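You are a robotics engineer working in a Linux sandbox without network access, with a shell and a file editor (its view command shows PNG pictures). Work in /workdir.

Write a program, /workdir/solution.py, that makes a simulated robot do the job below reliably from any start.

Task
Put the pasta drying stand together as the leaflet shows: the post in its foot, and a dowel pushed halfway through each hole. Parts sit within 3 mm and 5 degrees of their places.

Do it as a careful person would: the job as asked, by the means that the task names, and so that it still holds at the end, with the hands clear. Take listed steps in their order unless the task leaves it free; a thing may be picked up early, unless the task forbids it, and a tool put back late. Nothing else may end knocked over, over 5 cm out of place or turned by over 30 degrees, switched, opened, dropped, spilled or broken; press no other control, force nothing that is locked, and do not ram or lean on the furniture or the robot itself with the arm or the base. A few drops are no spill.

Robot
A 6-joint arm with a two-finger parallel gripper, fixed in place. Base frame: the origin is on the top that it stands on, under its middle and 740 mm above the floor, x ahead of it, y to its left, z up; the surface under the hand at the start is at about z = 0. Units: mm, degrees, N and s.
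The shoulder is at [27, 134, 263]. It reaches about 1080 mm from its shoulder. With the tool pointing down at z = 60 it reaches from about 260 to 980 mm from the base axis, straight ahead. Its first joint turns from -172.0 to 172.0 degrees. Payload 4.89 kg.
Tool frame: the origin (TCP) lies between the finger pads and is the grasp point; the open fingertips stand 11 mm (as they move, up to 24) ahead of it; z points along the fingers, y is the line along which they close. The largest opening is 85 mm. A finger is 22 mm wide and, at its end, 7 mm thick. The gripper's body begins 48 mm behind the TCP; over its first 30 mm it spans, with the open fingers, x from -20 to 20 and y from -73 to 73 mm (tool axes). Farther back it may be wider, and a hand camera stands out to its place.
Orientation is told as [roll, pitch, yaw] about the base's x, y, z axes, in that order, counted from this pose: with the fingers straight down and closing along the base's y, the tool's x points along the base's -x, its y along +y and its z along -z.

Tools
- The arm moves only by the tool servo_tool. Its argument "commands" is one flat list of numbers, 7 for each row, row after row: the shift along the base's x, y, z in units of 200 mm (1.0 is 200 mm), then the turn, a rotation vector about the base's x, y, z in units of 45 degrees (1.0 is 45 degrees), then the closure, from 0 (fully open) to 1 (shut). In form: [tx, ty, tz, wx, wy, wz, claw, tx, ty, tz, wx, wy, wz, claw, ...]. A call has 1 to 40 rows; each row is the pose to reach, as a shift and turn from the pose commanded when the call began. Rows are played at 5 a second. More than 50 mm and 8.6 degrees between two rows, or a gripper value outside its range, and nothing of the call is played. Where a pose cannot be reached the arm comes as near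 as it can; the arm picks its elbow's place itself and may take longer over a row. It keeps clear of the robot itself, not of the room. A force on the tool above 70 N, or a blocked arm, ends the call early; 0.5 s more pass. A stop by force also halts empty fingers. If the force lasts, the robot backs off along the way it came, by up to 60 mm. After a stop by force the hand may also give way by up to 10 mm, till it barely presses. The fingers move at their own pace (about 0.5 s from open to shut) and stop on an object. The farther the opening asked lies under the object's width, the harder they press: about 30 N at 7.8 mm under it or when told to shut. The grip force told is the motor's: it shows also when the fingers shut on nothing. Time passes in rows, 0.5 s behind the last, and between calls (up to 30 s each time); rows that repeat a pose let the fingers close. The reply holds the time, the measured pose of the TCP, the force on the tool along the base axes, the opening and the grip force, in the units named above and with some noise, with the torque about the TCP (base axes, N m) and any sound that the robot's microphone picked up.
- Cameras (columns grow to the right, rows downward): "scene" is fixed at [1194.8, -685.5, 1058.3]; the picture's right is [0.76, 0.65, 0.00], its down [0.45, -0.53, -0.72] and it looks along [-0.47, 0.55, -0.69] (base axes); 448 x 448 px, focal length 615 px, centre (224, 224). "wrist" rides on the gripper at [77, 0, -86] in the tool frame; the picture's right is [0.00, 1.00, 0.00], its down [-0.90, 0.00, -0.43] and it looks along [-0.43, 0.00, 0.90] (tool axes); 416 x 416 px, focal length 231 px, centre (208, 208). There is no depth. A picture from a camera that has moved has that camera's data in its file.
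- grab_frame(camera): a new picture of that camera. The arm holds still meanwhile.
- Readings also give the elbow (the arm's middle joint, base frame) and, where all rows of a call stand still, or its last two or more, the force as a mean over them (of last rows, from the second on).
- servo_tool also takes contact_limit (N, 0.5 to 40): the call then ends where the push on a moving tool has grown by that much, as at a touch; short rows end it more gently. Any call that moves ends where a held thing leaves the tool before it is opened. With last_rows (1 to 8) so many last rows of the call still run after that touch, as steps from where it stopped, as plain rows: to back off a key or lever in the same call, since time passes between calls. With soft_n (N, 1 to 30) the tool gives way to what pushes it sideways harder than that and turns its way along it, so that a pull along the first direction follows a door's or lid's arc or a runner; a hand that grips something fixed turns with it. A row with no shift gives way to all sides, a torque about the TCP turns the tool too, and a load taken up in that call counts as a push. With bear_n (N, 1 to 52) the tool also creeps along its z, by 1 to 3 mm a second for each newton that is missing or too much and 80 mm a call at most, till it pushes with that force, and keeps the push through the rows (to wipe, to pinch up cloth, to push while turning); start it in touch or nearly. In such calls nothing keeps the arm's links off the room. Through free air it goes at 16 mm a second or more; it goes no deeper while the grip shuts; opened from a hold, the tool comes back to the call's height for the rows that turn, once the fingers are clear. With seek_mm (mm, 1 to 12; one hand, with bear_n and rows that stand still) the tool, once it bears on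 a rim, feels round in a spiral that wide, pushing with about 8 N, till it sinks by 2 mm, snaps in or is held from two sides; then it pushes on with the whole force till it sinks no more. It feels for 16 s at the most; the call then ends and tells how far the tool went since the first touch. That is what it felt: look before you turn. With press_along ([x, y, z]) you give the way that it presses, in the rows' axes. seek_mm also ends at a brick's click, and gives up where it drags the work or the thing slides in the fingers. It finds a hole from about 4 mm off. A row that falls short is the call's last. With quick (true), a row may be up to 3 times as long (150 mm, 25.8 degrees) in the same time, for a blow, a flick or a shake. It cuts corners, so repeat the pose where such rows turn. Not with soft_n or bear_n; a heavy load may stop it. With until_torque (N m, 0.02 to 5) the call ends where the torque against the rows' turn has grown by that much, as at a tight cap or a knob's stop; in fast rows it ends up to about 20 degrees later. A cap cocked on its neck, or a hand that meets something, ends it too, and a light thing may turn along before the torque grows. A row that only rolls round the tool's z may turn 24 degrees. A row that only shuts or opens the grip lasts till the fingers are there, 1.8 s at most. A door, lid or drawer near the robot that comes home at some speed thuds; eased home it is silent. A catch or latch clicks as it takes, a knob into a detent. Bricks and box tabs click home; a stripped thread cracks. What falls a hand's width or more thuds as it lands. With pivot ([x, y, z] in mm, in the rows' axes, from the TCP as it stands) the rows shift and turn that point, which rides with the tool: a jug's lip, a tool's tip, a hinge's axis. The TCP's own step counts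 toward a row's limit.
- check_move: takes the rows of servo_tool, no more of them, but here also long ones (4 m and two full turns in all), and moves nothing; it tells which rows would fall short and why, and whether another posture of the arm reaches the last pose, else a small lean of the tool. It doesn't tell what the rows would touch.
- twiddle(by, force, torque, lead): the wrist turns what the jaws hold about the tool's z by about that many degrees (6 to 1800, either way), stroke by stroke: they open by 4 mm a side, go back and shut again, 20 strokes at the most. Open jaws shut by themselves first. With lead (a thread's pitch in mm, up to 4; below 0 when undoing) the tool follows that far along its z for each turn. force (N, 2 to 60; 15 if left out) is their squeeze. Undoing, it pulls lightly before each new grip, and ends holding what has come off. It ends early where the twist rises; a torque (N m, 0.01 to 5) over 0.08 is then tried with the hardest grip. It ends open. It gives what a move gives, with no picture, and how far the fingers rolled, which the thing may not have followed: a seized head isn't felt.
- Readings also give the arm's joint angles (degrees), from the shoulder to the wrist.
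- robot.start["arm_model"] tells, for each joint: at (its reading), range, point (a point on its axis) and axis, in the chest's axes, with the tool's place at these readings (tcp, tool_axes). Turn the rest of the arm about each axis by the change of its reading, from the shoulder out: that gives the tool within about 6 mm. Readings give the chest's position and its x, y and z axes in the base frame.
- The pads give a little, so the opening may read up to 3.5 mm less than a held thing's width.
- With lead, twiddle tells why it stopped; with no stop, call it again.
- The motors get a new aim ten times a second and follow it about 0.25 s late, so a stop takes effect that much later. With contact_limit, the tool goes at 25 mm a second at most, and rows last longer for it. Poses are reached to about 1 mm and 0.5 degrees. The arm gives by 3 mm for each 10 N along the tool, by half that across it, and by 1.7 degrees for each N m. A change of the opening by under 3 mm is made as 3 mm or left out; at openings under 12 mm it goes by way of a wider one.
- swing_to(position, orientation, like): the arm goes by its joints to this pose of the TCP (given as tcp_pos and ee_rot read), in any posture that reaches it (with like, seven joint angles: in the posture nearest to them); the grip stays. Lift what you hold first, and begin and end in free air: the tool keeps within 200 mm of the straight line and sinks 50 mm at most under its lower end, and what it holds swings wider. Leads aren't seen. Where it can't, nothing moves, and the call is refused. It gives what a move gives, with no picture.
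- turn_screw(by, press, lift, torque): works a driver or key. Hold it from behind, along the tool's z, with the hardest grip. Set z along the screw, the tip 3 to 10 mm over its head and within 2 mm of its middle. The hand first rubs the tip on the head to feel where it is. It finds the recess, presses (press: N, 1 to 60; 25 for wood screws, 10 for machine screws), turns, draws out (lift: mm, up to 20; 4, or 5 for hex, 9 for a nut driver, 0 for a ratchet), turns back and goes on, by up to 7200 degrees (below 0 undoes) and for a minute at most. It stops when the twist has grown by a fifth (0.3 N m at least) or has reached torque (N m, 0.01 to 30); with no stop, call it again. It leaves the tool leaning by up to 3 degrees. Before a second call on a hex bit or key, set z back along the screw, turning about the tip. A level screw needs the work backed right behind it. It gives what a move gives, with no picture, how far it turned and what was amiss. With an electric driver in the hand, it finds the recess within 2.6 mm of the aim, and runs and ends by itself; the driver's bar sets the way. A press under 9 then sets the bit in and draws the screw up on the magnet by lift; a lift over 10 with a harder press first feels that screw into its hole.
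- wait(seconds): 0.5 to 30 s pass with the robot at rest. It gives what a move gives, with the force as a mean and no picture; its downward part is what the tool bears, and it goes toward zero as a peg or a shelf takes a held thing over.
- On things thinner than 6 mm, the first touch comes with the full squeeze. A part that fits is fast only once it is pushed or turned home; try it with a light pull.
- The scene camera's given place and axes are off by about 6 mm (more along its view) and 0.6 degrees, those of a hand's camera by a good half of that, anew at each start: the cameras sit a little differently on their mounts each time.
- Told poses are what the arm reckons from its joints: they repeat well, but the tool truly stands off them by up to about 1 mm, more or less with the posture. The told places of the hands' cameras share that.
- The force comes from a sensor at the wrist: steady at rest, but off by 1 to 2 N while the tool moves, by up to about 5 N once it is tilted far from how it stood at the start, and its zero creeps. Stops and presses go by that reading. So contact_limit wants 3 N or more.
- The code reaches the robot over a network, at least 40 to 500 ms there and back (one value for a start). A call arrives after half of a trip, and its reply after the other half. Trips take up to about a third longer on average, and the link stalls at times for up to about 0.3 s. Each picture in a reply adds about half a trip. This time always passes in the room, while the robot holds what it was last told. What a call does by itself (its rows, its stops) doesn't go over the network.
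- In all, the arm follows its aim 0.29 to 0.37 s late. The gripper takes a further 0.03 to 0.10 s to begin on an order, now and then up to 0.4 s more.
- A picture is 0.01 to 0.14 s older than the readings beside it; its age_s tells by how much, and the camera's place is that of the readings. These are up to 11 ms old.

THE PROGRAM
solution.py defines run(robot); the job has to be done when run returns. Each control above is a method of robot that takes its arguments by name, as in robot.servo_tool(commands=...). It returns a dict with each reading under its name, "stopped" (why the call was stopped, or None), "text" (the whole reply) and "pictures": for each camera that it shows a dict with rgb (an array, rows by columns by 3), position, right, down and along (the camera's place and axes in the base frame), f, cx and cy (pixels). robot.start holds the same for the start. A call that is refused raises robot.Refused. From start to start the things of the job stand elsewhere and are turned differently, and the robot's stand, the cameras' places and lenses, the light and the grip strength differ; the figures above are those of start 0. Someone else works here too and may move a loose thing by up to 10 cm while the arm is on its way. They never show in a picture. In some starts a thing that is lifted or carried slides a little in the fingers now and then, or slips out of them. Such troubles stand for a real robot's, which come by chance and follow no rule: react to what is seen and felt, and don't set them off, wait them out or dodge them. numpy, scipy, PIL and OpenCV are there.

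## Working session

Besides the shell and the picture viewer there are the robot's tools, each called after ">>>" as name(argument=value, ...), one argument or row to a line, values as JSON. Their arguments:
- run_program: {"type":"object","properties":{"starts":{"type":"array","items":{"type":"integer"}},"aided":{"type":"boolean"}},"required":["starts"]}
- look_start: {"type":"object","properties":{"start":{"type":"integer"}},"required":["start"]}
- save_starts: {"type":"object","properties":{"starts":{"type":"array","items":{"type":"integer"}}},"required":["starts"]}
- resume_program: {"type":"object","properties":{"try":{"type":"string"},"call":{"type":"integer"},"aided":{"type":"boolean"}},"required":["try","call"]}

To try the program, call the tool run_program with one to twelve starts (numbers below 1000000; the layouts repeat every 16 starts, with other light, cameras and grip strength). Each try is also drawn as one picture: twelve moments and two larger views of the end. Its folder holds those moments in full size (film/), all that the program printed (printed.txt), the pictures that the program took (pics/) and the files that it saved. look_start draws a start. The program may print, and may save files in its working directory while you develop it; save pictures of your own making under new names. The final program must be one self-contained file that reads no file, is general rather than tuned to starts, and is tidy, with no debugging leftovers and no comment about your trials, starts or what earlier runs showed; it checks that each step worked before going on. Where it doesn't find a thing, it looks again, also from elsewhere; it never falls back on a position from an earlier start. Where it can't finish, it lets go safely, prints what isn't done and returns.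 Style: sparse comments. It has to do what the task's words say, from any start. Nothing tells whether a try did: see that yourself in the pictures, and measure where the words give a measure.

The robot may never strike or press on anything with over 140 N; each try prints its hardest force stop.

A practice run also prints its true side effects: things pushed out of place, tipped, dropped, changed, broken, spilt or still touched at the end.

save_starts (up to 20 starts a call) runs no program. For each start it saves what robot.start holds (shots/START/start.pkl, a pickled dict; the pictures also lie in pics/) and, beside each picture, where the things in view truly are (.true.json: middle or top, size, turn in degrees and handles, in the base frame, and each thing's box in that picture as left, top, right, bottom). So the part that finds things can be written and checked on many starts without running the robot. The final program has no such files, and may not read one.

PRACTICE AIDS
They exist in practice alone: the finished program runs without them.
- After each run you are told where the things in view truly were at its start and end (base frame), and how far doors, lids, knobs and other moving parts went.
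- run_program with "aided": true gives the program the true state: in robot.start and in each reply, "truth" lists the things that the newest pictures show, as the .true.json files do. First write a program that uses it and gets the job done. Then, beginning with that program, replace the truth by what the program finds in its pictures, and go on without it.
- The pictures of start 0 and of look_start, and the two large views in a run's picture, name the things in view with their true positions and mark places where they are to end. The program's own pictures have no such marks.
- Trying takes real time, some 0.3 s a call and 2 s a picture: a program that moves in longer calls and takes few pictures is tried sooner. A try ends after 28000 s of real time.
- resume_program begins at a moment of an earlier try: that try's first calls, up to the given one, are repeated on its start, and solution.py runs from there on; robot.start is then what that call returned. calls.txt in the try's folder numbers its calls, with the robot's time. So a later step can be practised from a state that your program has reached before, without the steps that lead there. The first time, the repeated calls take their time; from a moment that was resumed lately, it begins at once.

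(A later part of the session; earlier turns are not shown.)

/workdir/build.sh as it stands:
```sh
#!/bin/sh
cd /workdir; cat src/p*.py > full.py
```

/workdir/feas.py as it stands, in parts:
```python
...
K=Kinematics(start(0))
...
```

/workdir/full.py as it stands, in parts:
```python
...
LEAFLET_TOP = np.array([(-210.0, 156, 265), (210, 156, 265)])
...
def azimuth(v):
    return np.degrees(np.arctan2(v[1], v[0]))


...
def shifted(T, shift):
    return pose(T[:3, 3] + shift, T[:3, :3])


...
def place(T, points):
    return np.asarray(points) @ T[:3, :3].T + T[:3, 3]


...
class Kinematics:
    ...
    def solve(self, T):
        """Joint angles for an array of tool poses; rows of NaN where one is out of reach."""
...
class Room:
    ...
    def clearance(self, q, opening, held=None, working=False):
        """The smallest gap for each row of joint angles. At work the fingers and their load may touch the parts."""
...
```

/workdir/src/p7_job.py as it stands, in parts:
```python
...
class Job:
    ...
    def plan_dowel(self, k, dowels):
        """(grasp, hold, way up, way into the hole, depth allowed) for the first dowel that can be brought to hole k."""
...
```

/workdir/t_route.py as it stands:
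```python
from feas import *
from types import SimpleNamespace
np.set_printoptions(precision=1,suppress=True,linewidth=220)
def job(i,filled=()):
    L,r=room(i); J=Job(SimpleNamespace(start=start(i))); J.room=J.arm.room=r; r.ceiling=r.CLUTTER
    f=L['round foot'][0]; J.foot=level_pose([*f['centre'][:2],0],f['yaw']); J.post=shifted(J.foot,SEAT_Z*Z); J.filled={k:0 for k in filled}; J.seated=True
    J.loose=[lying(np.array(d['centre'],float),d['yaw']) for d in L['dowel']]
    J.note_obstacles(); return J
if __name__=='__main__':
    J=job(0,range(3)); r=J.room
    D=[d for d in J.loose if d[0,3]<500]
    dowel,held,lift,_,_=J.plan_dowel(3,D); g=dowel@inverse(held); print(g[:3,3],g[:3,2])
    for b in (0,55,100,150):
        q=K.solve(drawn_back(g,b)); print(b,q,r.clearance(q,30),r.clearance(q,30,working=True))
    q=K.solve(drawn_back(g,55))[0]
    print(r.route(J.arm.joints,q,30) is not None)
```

```bash
cd /workdir; sed -i 's/(0, 10, -10, 20, -20), (0, 12, -12, 24, -24, 36, -36))/(0, 10, -10, 20, -20, -32), (0, 15, -15, 30, -30, 45, -45))/' src/p7_job.py; ./build.sh; (timeout 200 python sim.py 8 11 > /tmp/s1.txt 2>&1 & cat > t_x.py <<'EOF'
import sys,time
from feas import *
from t_route import job
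for i in (14,10,6):
    J=job(i); r=J.room
    rad=lambda: np.linalg.norm((place(r.leaflet,LEAFLET_TOP)-K.base)[:,:2],axis=1).min()
    print(i,rad(),azimuth(r.leaflet[:3,1]),place(r.leaflet,LEAFLET_TOP),J.arm.joints)
    for _ in range(2):
        if rad()<227: r.leaflet=shifted(r.leaflet,(232-rad())*r.leaflet[:3,1]); print('  ',rad())
    q=np.array([[a,0,90,90,90,0] for a in range(-100,120,10)]); print(r.clearance(q,85))
    g=[(J.plan_dowel.__name__,)]
    for d in J.loose:
        t=time.time(); p=J.plan_dowel(0,[d]); print('  ',d[:3,3],p and K.solve(p[0]),'%.1f'%(time.time()-t))
EOF
timeout 250 python t_x.py; wait); cat /tmp/s1.txt
```

```text
14 180.9279442114664 84.0 [[215.4  92.6 265. ]
 [633.1  48.7 265. ]] [ -3.6  37.4  83.8 121.3  90.   -3.6]
   215.43376447287667
   227.96612872174902
[  63.3   86.8   86.8   86.8   76.3   35.    37.2   63.4   53.3   47.    41.7  -41.  -115.6 -179.8 -232.9 -281.6 -315.  -331.9 -332.  -315.2 -285.4 -240.2]
   [ 271. -396.   21.] [[-61.1  33.2 118.4 140.1 112.3 118.2]] 2.2
   [ 269. -349.   21.] [[-58.6  30.4 124.1 142.  111.8 120.9]] 2.2
   [ 267. -304.   21.] [[-55.8  27.9 129.2 143.5 111.2 123.8]] 2.1
   [ 827. -277.   21.] [[-22.1  73.5  32.6  93.2 112.1 161.3]] 1.2
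   [ 825. -230.   21.] [[-21.2  72.   33.9  90.1 104.8 160.2]] 1.7
   [ 824. -185.   21.] [[-24.3  49.7 100.9 180.   92.1 -30.4]] 0.2
10 213.721684051113 87.00000000000001 [[165.4 185.9 265. ]
 [584.9 163.9 265. ]] [  4.5  39.6  80.  119.7  89.9   4.5]
   230.21648680773166
[  63.3   86.8   86.8   86.8   86.8   86.8   71.1   38.2   49.9   47.    41.7  -41.  -115.6 -179.8 -232.9 -281.6 -315.  -331.9 -332.  -315.2 -285.4 -240.2]
   [ 312. -385.   21.] [[-58.8  35.7 110.3 128.9 108.5 134. ]] 0.6
   [ 320. -339.   21.] [[-55.5  33.4 114.7 130.  107.5 137.3]] 0.6
   [ 328. -295.   21.] [[-52.   31.5 118.3 130.6 106.4 140.8]] 0.6
   [ 854. -313.   21.] [[-35.3  53.7  86.  162.4  79.2 -24.1]] 0.3
   [ 861. -266.   21.] [[-31.7  52.9  88.3 164.4  80.6 -20.8]] 0.3
   [ 869. -222.   21.] [[-30.7  52.5  88.9 162.4  74.1 -16.9]] 0.3
6 742.3277936426247 -178.0 [[ -297.6 -1062.    265. ]
 [ -312.3  -642.2   265. ]] [-111.2    5.2   98.3  103.4   90.  -111.2]
[63.3 86.8 86.8 86.8 86.8 86.8 86.8 86.8 86.8 86.8 86.8 86.8 86.8 86.8 86.8 86.8 86.8 86.8 85.3 61.3 38.2 17.4]
   [ 254. -821.   21.] [[-95.8  54.1  83.7 151.   63.5 -28.1]] 0.4
   [ 213. -844.   21.] [[-94.6  54.3  84.2 159.7  76.5 -31.1]] 0.3
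   [ 174. -866.   21.] [[-97.6  55.9  80.2 156.6  75.4 -33.9]] 0.5
   [ 188. -291.   21.] [[-93.1  20.9 137.1 136.7  87.1 165. ]] 0.2
   [ 142. -300.   21.] [[-101.    26.   127.6  124.6   85.3  154.2]] 0.2
   [  98. -308.   21.] [[-98.7  25.5 128.4 130.1  97.8 163. ]] 0.2
  dowels done 9s
c1: no way to push from that side
c1: no way to push from that side
finish: no way to push from that side
finish: no way to push from that side
L 8 (180, 0)/130 (180, 0)/130 (180, 0)/35 (180, 0)/35 (180, 0)/130 (180, 0)/130 rows 2906 19s
c2: no way to push from that side
c2: no way to push from that side
  dowels done 9s
c1: no way to push from that side
c1: no way to push from that side
c2: no way to push from that side
c2: no way to push from that side
L 11 (0, 0)/90 (0, 0)/90 (0, 0)/90 (0, 0)/130 (0, 0)/130 (0, -12)/130 rows 2694 19s
```

```bash
cd /workdir && ls && wc -l src/*.py && cat build.sh && cat dev.py && cat src/p0_head.py src/p1*.py src/p2*.py
```

```text
__pycache__
build.sh
collect.py
dbg.py
dev.py
feas.py
full.py
lay.py
lib0.py
logs.py
m004.pkl
m1.npy
m1.py
m2.npy
m2.py
mont.py
ov.py
pics
runs
shots
showlog.py
sim.py
solution.py
src
start0
stub.py
t_cl.py
t_coarse.py
t_col.py
t_ends.py
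t_fd.py
t_fd2.py
t_fe.py
t_feat.py
t_fit.py
t_hd.py
t_held.py
t_route.py
t_show.py
t_so.py
t_sv.py
t_wall.py
t_x.py
truthlib.py
view
vis0.py
   89 src/p0_head.py
   57 src/p1_kin.py
  138 src/p2_room.py
  143 src/p3_view.py
  133 src/p4_find.py
  236 src/p5_fit.py
  131 src/p6_arm.py
  644 src/p7_job.py
 1571 total
#!/bin/sh
cd /workdir; cat src/p*.py > full.py
import sys,time,pickle,functools,inspect; sys.path.insert(0,'/workdir')
import full as F
from full import *
import dbg
np.set_printoptions(precision=1,suppress=True,linewidth=220)
OUT=open('out.txt','w'); S=dict(n=0,depth=0,truth=None,t0=time.time(),log=[],fits=[])
def log(*a): print('  '*S['depth']+' '.join(str(x) for x in a),file=OUT,flush=True)
NAMES={id(getattr(F,n)):n for n in 'POST BARE_POST SEATED_POST DISC FOOT DOWEL HELD_DOWEL LEAFLET'.split()}
TN=dict(POST='drilled post',BARE_POST='drilled post',SEATED_POST='drilled post',DISC='round foot',FOOT='round foot',DOWEL='dowel',HELD_DOWEL='dowel',LEAFLET='leaflet')
def hook(robot):
    for name in ('servo_tool','grab_frame','wait'):
        def w(f=getattr(robot,name),name=name,**k):
            r=f(**k); S['n']+=1
            if name=='grab_frame':
                S['truth']=r.get('truth'); r['pictures'][k['camera']]['n']=S['n']; r['pictures'][k['camera']]['truth']=r.get('truth')
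            elif r['stopped'] or 'out of reach' in r['text'] or 'sound' in r['text'] or 'hear' in r['text']: log('#%d'%S['n'],'STOP',r['stopped'],[l for l in r['text'].split('\n') if l.split(':')[0] not in('time_s','ee_rot','ft_torque','grasp_force','elbow','chest position','chest axes',"joints allow a turn about the tool's z of")])
            elif S.get('verbose') and name=='servo_tool': log('#%d'%S['n'],np.array(r['tcp_pos']),'F',np.array(r.get('mean force',r['ft_force'])),'w',r['grip_width'])
            return r
        setattr(robot,name,w)
    vi=View.__init__
    def init(self,picture,mount,tool=None,opening=None):
        vi(self,picture,mount,tool,opening); self.n=picture.get('n',0); self.truth=picture.get('truth'); S['log'].append((self.n,picture,mount,tool,opening))
    View.__init__=init
    f0=F.fit
    def fit(model,views,T,frame,spread,reaches=(5,3,2)):
        R,s=f0(model,views,T,frame,spread,reaches); n=NAMES[id(model)]
        st=[f.function for f in inspect.stack(0)[1:4]]
        S['fits'].append((n,[v.n for v in views],T,frame,spread,reaches,R,s,st))
        if not any(x.startswith('find_') for x in st): log('fit',n,[v.n for v in views],'share %.2f'%s,'moved',(inverse(frame)@R@inverse(T)@frame)[:3,3],turn_between(T,R)@frame[:3,:3],cmp(n,R,views[-1].truth))
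        return R,s
    F.fit=fit
    def cmp(n,R,truth):
        c=[t for t in truth or [] if t['name']==TN[n]]
        if not c or R is None: return ''
        p=place(R,{'LEAFLET':(0,96,133),'DISC':(0,0,14),'FOOT':(0,0,14)}.get(n,(0,0,0)))
        t=min(c,key=lambda t:np.linalg.norm(p-t['centre']))
        return 'ERR %s yaw %.1f/%.1f true %s tilt %.1f true %s'%(p-t['centre'],azimuth(R[:3,0]),azimuth(R[:3,2]),t['yaw'],np.degrees(np.arccos(np.clip(R[2,2],-1,1))),t['tilt'])
    for fn,n in (('find_post','POST'),('find_leaflet','LEAFLET'),('find_dowels','DOWEL')):
        def w(views,*a,f=getattr(F,fn),fn=fn,n=n):
            r=f(views,*a); vs=views if isinstance(views,list) else [views]
            tr=[t for v in vs for t in v.truth or []]
            log(fn,[v.n for v in vs],'none' if r is None else ' | '.join(str(x[:3,3])+cmp(n,x,tr)[:24] for x in (r if isinstance(r,list) else [r]))); return r
        setattr(F,fn,w)
    for name,f in list(vars(Job).items()):
        if inspect.isfunction(f) and name not in('__init__','note_obstacles','hole_frame','aim_pose','locate_foot','seat_for','tilt','pick_options','hardest_first','stand_shapes','plan_insertion','persist','do','look_down'):
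            def w(self,*a,f=f,name=name,**k):
                log('>',name,[x for x in a if isinstance(x,(int,float,tuple))],'#%d'%S['n'],'%.0fs'%(time.time()-S['t0'])); S['depth']+=1
                v=S.get('verbose'); S['verbose']=v or name in('push','lower_post','take','make_room','ease')
                try:
                    r=f(self,*a,**k)
                    if name=='plan_dowel' and r: log('=',(r[0]@r[1])[:3,3],r[3:],'draw',(r[2][1]-r[2][0])[:3,3])
                    if name=='plan_post_grasp': log('=',place(inverse(self.post),r[:3,3]),'z',r[:3,2]@self.post[:3,:3],'x',r[:3,0]@self.post[:3,:3],r[:3,2])
                    if name in('measure_dowel','push','lower_post','calibrate'): log('=',r if name in('push','lower_post') else {k:round(float(x),1) for k,x in self.filled.items()})
                    return r
                except Trouble as e: log('!!',e); raise
                finally: S['depth']-=1; S['verbose']=v
            setattr(Job,name,w)
class Abort(Exception): pass
def run(robot,budget=3):
    hook(robot)
    lg=Job.let_go; S['lg']=0
    def let_go(self):
        S['lg']+=1
        if S['lg']>budget: raise Abort()
        lg(self)
    Job.let_go=let_go
    try: F.run(robot)
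    except Abort: print('ABORTED')
    finally:
        pickle.dump(dict(log=S['log'],fits=S['fits']),open('log.pkl','wb')); print('real time %.0f s, cpu %.0f s'%(time.time()-S['t0'],time.process_time()))
"""Assembles the pasta drying stand: the post into its foot, then a dowel halfway through each hole."""
import itertools

import cv2
import numpy as np
from scipy.ndimage import map_coordinates
from scipy.optimize import least_squares
from scipy.spatial.transform import Rotation

# The parts, in mm. The post's frame: origin at its middle, z to the knob, x along the lowest hole.
FOOT_R, FOOT_TOP, SOCKET = 85.0, 28.0, 10.25
POST_R, POST_HALF, SHOULDER, TENON = 17.0, 142.5, -119.5, 10.0
SEAT_Z = FOOT_TOP - SHOULDER
HOLES = [(-20.5 + 24.0 * k, 30.0 * k) for k in range(6)]
DOWEL_R, DOWEL_HALF, REST_Z = 5.0, 130.0, 21.0
LEAFLET_TOP = np.array([(-210.0, 156, 265), (210, 156, 265)])
TABLE_DEPTH = 680.0
PLATE = np.array([(-145.0, -210, 66), (160, 130, 102)])

# The hand, in the tool frame.
DOWN = np.diag([-1.0, 1.0, -1.0])
FULL_OPENING = 85.0
X, Y, Z = np.eye(3)


class Trouble(Exception):
    """A step that did not work."""


def unit(v):
    return v / np.linalg.norm(v, axis=-1, keepdims=True)


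def heading(degrees):
    a = np.radians(degrees)
    return np.stack([np.cos(a), np.sin(a), 0 * a], -1)


def azimuth(v):
    return np.degrees(np.arctan2(v[1], v[0]))


def wrap(angle, period=360.0):
    return (angle + period / 2) % period - period / 2


def turn(degrees):
    """The rotation matrix of a rotation vector in degrees."""
    return cv2.Rodrigues(np.radians(np.asarray(degrees, float)))[0]


def turn_between(a, b):
    return np.degrees(Rotation.from_matrix(b[:3, :3] @ a[:3, :3].T).as_rotvec())


def pose(position=(0, 0, 0), rotation=np.eye(3)):
    T = np.eye(4)
    T[:3, :3], T[:3, 3] = rotation, position
    return T


def shifted(T, shift):
    return pose(T[:3, 3] + shift, T[:3, :3])


def turned(T, degrees, about):
    R = turn(degrees)
    return pose(about + R @ (T[:3, 3] - about), R @ T[:3, :3])


def place(T, points):
    return np.asarray(points) @ T[:3, :3].T + T[:3, 3]


def inverse(T):
    return np.linalg.inv(T)


def level_pose(position, yaw):
    return pose(position, turn(yaw * Z))


def line(start, end, step=35.0, angle=7.0):
    """Poses along the straight way from start (left out) to end."""
    shift, spin = end[:3, 3] - start[:3, 3], turn_between(start, end)
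    n = max(1, int(np.ceil(max(np.linalg.norm(shift) / step, np.linalg.norm(spin) / angle))))
    return [pose(start[:3, 3] + shift * i / n, turn(spin * i / n) @ start[:3, :3]) for i in range(1, n + 1)]


class Kinematics:
    """The arm in its elbow-up posture."""

    def __init__(self, start):
        model = start["arm_model"]
        at, point, axis = (np.array(model[key], float) for key in ("at", "point", "axis"))
        limits = np.delete(np.array(model["range"], float), 2, 0)
        self.low, self.high = limits[:, 0] + 2, limits[:, 1] - 2
        self.low[[1, 2, 4]], self.high[[0, 2, 4]] = (-32, 14, 20), (122, 156, 160)
        self.base = point[0] + [0, 0, start["chest position"][2]]
        local = (point - point[0]) @ turn(at[0] * Z)
        self.side_upper, self.side_fore, self.side_wrist = local[1, 1], local[3, 1], local[6, 1]
        self.upper = np.linalg.norm((local[3] - local[1])[::2])
        self.fore = np.linalg.norm((local[4] - local[3])[::2])
        self.wrist = abs((point[6] - point[5]) @ axis[5])
        self.hand = abs((np.array(model["tcp"]) - point[5]) @ axis[6])

    def forward(self, q):
        """Tool poses and the arm's key points for an array of joint angles."""
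        q = np.radians(np.atleast_2d(q))
        out = heading(np.degrees(q[:, 0]))
        side = np.cross(Z, out)
        pitch = q[:, 1] + q[:, 2] - q[:, 3]

        def leaning(angle):
            return out * np.sin(angle)[:, None] + Z * np.cos(angle)[:, None]

        elbow = self.base + self.upper * leaning(q[:, 1])
        forearm_end = elbow + self.fore * leaning(q[:, 1] + q[:, 2])
        centre = forearm_end + self.wrist * leaning(pitch + np.pi / 2) + self.side_wrist * side
        inner = Rotation.from_euler("YXZ", np.column_stack([pitch, np.pi / 2 - q[:, 4], -q[:, 5]]))
        T = np.tile(np.eye(4), (len(q), 1, 1))
        T[:, :3, :3] = (Rotation.from_rotvec(q[:, :1] * Z) * inner).as_matrix() @ DOWN
        T[:, :3, 3] = centre + self.hand * T[:, :3, 2]
        return T, dict(shoulder=self.base + self.side_upper * side, elbow=elbow + self.side_upper * side,
                       fore=elbow + self.side_fore * side, wrist1=forearm_end + self.side_fore * side,
                       wrist2=forearm_end + self.side_wrist * side, wrist3=centre)

    def solve(self, T):
        """Joint angles for an array of tool poses; rows of NaN where one is out of reach."""
        T = np.reshape(T, (-1, 4, 4))
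        w = T[:, :3, 3] - self.hand * T[:, :3, 2] - self.base
        with np.errstate(invalid="ignore"):
            reach = np.sqrt(w[:, 0] ** 2 + w[:, 1] ** 2 - self.side_wrist ** 2)
            q1 = np.arctan2(w[:, 1], w[:, 0]) - np.arctan2(self.side_wrist, np.nan_to_num(reach))
            inner = Rotation.from_rotvec(-q1[:, None] * Z).as_matrix() @ T[:, :3, :3] @ DOWN
            pitch = np.arctan2(inner[:, 0, 2], inner[:, 2, 2])
            q5 = np.pi / 2 + np.arcsin(np.clip(inner[:, 1, 2], -1, 1))
            q6 = -np.arctan2(inner[:, 1, 0], inner[:, 1, 1])
            r, z = reach - self.wrist * np.cos(pitch), w[:, 2] + self.wrist * np.sin(pitch)
            q3 = np.arccos((r * r + z * z - self.upper ** 2 - self.fore ** 2) / (2 * self.upper * self.fore))
            q2 = np.arctan2(r, z) - np.arctan2(self.fore * np.sin(q3), self.upper + self.fore * np.cos(q3))
            q = np.degrees(np.column_stack([wrap(q1, 2 * np.pi), q2, q3, q2 + q3 - pitch, q5, q6]))
            q[~(np.all((q >= self.low) & (q <= self.high), 1) & (reach > 110))] = np.nan
        return q


def rod_distance(points, a, b):
    along = b - a
    share = np.clip(np.sum((points - a) * along, -1) / np.sum(along * along, -1), 0, 1)
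    return np.linalg.norm(points - a - share[..., None] * along, axis=-1)


def box_distance(points, low, high):
    gap = np.maximum(np.subtract(low, points), points - high)
    return np.linalg.norm(np.maximum(gap, 0), axis=-1) + np.minimum(gap.max(-1), 0)


def rod_ends(T, half):
    return place(T, [-half * Z, half * Z])


def rod_spheres(T, half, radius):
    """Spheres along a rod that lies on the z axis of T."""
    points = np.linspace(*rod_ends(T, half), 11)
    return np.column_stack([points, np.full(len(points), radius)])


class Room:
    """What the arm must keep clear of, and ways round it."""

    CLUTTER, TALL = 36.0, 290.0
    BODY = np.array([(0, 0, -60, 26), (0, 0, -100, 42), (0, 0, -135, 44), (0, 0, -170, 44), (0, 0, -205, 46),
                     (0, 0, -242, 55), (0, 0, -268, 46), (80, 0, -97, 25), (55, 0, -110, 16),
                     (-47, 10, -91, 21), (-47, -10, -91, 21)], float)
    LINKS = (("shoulder", "elbow", 52, 7), ("elbow", "fore", 62, 3), ("fore", "wrist1", 46, 7),
             ("wrist1", "wrist2", 54, 3), ("wrist2", "wrist3", 48, 3))
    # How far the first joint may turn towards the stand's mast, by the second joint's angle.
    MAST = ((-5, 2, 22, 30, 40, 45, 50, 54), (-105.5, -108, -107.5, -109.5, -114.5, -119.5, -129, -140))

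    def __init__(self, kin):
        self.kin = kin
        self.leaflet = None
        self.wall = None
        self.rods = []
        self.ceiling = self.TALL
        self.random = np.random.default_rng(0)

    def fixed_distance(self, points):
        """Distance to the robot's stand, the leaflet, the wall and what is stored along the wall."""
        gaps = [box_distance(points, *PLATE),
                rod_distance(points, np.array([-105, -155, 100.0]), np.array([-105, -155, 1200.0])) - 34]
        if self.leaflet is not None:
            x, y, z = np.moveaxis(place(inverse(self.leaflet), points), -1, 0)
            sides = np.stack([np.abs(x) - 210, np.maximum(0.508 * z - 0.861 * y, y - 195), z - 265], -1)
            gaps.append(np.linalg.norm(np.maximum(sides, 0), axis=-1) + np.minimum(sides.max(-1), 0))
        if self.wall is not None:
            depth = place(inverse(self.wall), points)[..., 1]
            gaps += [-depth, np.maximum(-depth - 100, points[..., 2] - 180)]
        return np.min(gaps, 0)

    def clearance(self, q, opening, held=None, working=False):
        """The smallest gap for each row of joint angles. At work the fingers and their load may touch the parts."""
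        q = np.atleast_2d(q)
        valid = ~np.isnan(q).any(1)
        T, key = self.kin.forward(np.nan_to_num(q))
        half = opening / 2
        tips = np.array([(0, s * y, z, r) for s in (1, -1) for y, z, r in
                         ((half + 3, 10, 14), (half + 8, -12, 15), (half / 2 + 28, -38, 20), (46, -62, 22))])
        spheres = np.vstack([self.BODY, tips] + ([] if held is None else [held]))
        points = np.einsum("nij,sj->nsi", T[:, :3, :3], spheres[:, :3]) + T[:, None, :3, 3]
        gaps = [self.fixed_distance(points) - spheres[:, 3]]
        base = np.broadcast_to(self.kin.base, key["elbow"].shape)
        for a, b, radius in ((base - 170 * Z, base + 20 * Z, 72), (base, key["shoulder"], 72),
                             (key["shoulder"], key["elbow"], 55), (key["fore"], key["wrist1"], 30)):
            gaps.append(rod_distance(points, a[:, None], b[:, None]) - radius - spheres[:, 3] + 10)
        if working:
            spheres, points = self.BODY, points[:, :len(self.BODY)]
        links = np.concatenate([np.linspace(key[a], key[b], n, axis=1) for a, b, _, n in self.LINKS], 1)[:, 1:]
        widths = np.concatenate([np.full(n, radius) for _, _, radius, n in self.LINKS])[1:]
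        gaps.append(self.fixed_distance(links) - widths)
        points, radii = np.concatenate([points, links], 1), np.concatenate([spheres[:, 3], widths])
        allowance = 15 if working else 0
        far = np.linalg.norm(points[..., :2] - self.kin.base[:2], axis=-1) > 230
        gaps.append(points[..., 2] - np.where(far, self.ceiling, self.CLUTTER) - radii + allowance)
        gaps += [rod_distance(points, a, b) - radius - radii + allowance for a, b, radius in self.rods]
        if self.leaflet is not None:
            tip = base + 160 * unit(key["shoulder"] - base)
            gaps.append(12 + 3 * (rod_distance(place(self.leaflet, LEAFLET_TOP), base[:, None], tip[:, None]) - 62))
        gaps.append(12 + 10 * (q[:, :1] - np.interp(q[:, 1:2], *self.MAST)))
        return np.where(valid, np.concatenate(gaps, 1).min(1), -1000.0)

    def work_cost(self, corners, opening, held=None):
        """Grows as straight moves through these tool poses come near things; infinite where they cannot be made."""
        q = self.kin.solve([corners[0]] + [T for a, b in zip(corners, corners[1:]) for T in line(a, b)])
        if not np.abs(np.diff(q, axis=0)).max() < 30:
            return np.inf
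        gap = self.clearance(q, opening, held, working=True).min()
        return max(0, 30 - gap) if gap > 12 else np.inf

    def effort(self, a, b):
        return np.linalg.norm((b - a) * (12, 10, 7, 4, 4, 2.5), axis=-1)

    def sweep(self, corners):
        legs = [np.linspace(a, b, int(self.effort(a, b) / 22) + 2)[1:] for a, b in zip(corners, corners[1:])]
        return np.vstack([corners[0]] + legs)

    def route(self, start, goal, opening, held=None):
        """A short free way between two sets of joint angles, or None."""
        ends = self.clearance([start, goal], opening, held)
        if np.isnan(goal).any():
            return None

        def free(corners, margin):
            q = self.sweep(corners)
            wanted = np.minimum(margin, np.minimum(ends[0] - 3 + 0.12 * self.effort(q, start),
                                                   ends[1] - 3 + 0.12 * self.effort(q, goal)))
            return bool(np.all(self.clearance(q, opening, held) >= wanted))

        def near(q, margin):
            T = self.kin.forward(q)[0][0]
            shifts = [(0, 0, h) for h in (40, 90, 160, 240, 320)]
            shifts += list(self.random.uniform((-220, -220, 0), (220, 220, 340), (40, 3)))
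            shifts += list(self.random.uniform((-110, -110, -20), (110, 110, 70), (30, 3)))
            options = self.kin.solve([shifted(T, shift) for shift in shifts])
            return [q] + list(options[self.clearance(options, opening, held) > min(margin, 25)])

        for margin in (45, 25, 14):
            if free([start, goal], margin):
                return self.sweep([start, goal])
            outs = [q for q in near(start, margin) if free([start, q], margin)]
            ins = [q for q in near(goal, margin) if free([q, goal], margin)]
            ways = [[start, a, b, goal] for a in outs for b in ins]
            ways.sort(key=lambda way: sum(map(self.effort, way, way[1:])))
            ways = ways[:100] + ways[100::max(1, len(ways) // 200)]
            for _ in range(200 if ways else 0):
                way = ways[self.random.integers(len(ways))]
                middle = (way[1] + way[2]) / 2 + self.random.normal(0, (15, 15, 20, 25, 15, 30))
                ways.append(way[:2] + [np.clip(middle, self.kin.low, self.kin.high)] + way[2:])
            for way in ways:
                if free(way, margin):
                    return self.sweep(way)
        return None
```

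```bash
cd /workdir && cat src/p6*.py
```

```text
def hand_turn(yaw, lean, roll=0.0):
    """The tool pointing down, with the camera looking towards yaw, the fingers leaning that way, rolled about it."""
    return turn(yaw * Z) @ turn(roll * X) @ turn(-lean * Y) @ DOWN


def grip_pose(point, R, ahead, width):
    """The tool with the point between its pads, drawn back if need be to keep the fingertips off the table."""
    tips = box_corners((-11, 11), (-width / 2 - 12, width / 2 + 12), (fingertip(width) - ahead,))
    ahead += max(0, 1.5 - point[2] - np.min(tips @ R[2])) / max(-R[2, 2], 0.1)
    return pose(point - ahead * R[:, 2], R) if ahead < fingertip(width) else None


def drawn_back(T, distance):
    return shifted(T, -distance * T[:3, 2])


def cheapest(options, works=lambda option: True):
    """Of (cost, option) pairs, the option of the lowest finite cost that works, or None."""
    ranked = sorted((pair for pair in options if pair[0] < np.inf), key=lambda pair: pair[0])
    return next((option for _, option in ranked[:6] if works(option)), None)


class Arm:
    """Moves the tool and takes pictures."""

    def __init__(self, robot):
        self.robot, self.reply = robot, robot.start
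        self.kin = Kinematics(robot.start)
        self.room = Room(self.kin)
        self.goal = self.tool
        self.opening = FULL_OPENING
        self.load = None
        self.failures = 0
        self.mount = inverse(self.tool) @ camera_pose(robot.start["pictures"]["wrist"])

    @property
    def tool(self):
        return tool_pose(self.reply)

    @property
    def joints(self):
        return np.delete(self.reply["joint angles"], 2)

    @property
    def width(self):
        return self.reply["grip_width"]

    def play(self, poses, learn=0.5, **options):
        """Runs through the poses; False if the arm was stopped. learn: how much of a miss to make up for later."""
        poses = list(poses)
        while poses:
            spins = [turn_between(self.goal, T) for T in poses[:40]]
            count = next((i for i, spin in enumerate(spins) if np.linalg.norm(spin) > 150), len(spins))
            rows = [np.r_[(T[:3, 3] - self.goal[:3, 3]) / 200, spin / 45, 1 - self.opening / FULL_OPENING]
                    for T, spin in zip(poses[:count], spins)]
            self.reply = self.robot.servo_tool(commands=[float(v) for v in np.concatenate(rows)], **options)
            self.goal, poses = poses[count - 1], poses[count:]
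            miss, twist = self.tool[:3, 3] - self.goal[:3, 3], turn_between(self.goal, self.tool)
            if self.reply["stopped"] or np.linalg.norm(miss) > 8 or np.linalg.norm(twist) > 4:
                self.goal = self.tool
                return False
            if not poses:
                self.goal = pose(self.goal[:3, 3] + learn * miss, turn(learn * twist) @ self.goal[:3, :3])
        return True

    def slide(self, *corners, step=25.0, **options):
        """Straight moves through the corners."""
        poses = [T for a, b in zip((self.goal,) + corners, corners) for T in line(a, b, step)]
        return self.play(poses + poses[-1:] * 2, **options)

    def bear(self, poses, force, **options):
        """Runs through the poses while pressing downward."""
        self.play(poses, bear_n=force, press_along=[0, 0, -1], **options)
        self.goal = self.tool

    def can_travel(self, T, opening, load=None, start=None):
        start = self.joints if start is None else self.kin.solve(start)[0]
        return self.room.route(start, self.kin.solve(T)[0], opening, load) is not None

    def travel(self, T):
        """A planned move through free air."""
        way = self.room.route(self.joints, self.kin.solve(T)[0], self.width, self.load)
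        if way is None:
            raise Trouble("no free way for the arm")
        step, angle = (42, 7.5) if self.load is None else (28, 5.5)
        fine = np.vstack([np.linspace(a, b, 4, endpoint=False) for a, b in zip(way, way[1:])])
        poses, last, before = [], self.goal, self.goal
        for ahead in list(self.kin.forward(fine)[0]) + [T]:
            if (np.linalg.norm(ahead[:3, 3] - last[:3, 3]) > step
                    or np.linalg.norm(turn_between(last, ahead)) > angle) and before is not last:
                poses += line(last, before, 45, 8)
                last = before
            before = ahead
        if not self.play(poses + line(last, T, 15, 3) + [T]):
            raise Trouble("the arm was stopped on its way (%s)" % self.reply["stopped"])

    def set_opening(self, opening):
        self.opening = opening
        self.play([self.goal] * 3, learn=0)

    def force(self):
        return np.array(self.reply.get("mean force", self.reply["ft_force"]))

    def look(self):
        return View(self.robot.grab_frame(camera="wrist")["pictures"]["wrist"], self.mount, self.tool, self.width)

    def overview(self):
        picture = self.robot.grab_frame(camera="scene")["pictures"]["scene"]
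        return View(picture, camera_pose(picture))

    def look_at(self, target, distances, yaws=np.arange(0, 360, 15), leans=(-10, 5, -25)):
        """Takes a picture of the target from the handiest free place, past the load. Earlier options are preferred."""
        rays = [self.mount[:3, :3] @ unit(np.array([side, -0.38, 1])) for side in ((0,) if self.load is None else (-0.4, 0.4))]
        options, costs = [], []
        for (i, distance), (j, lean), roll, yaw, ray in itertools.product(
                enumerate(distances), enumerate(leans), (0, 15, -15), yaws, rays):
            R = hand_turn(yaw, lean, roll)
            options.append(pose(target - R @ (self.mount[:3, 3] + distance * ray), R))
            costs.append(400 * (i + j + (roll != 0)))
        q = self.kin.solve(options)
        gaps = self.room.clearance(q, self.width, self.load)
        costs = np.where(gaps > 22, costs + self.room.effort(self.joints, q) + 15 * np.maximum(50 - gaps, 0), np.inf)
        for best in np.argsort(costs + self.whim(len(costs)) * 40)[:4]:
            if costs[best] < np.inf and self.room.route(self.joints, q[best], self.width, self.load) is not None:
                self.travel(options[best])
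                return self.look()
        raise Trouble("no free place to look from")

    def whim(self, count=None):
        """Random extra costs, so that a step which failed is not done the same way again."""
        return self.room.random.uniform(0, 12 * self.failures, count)
```

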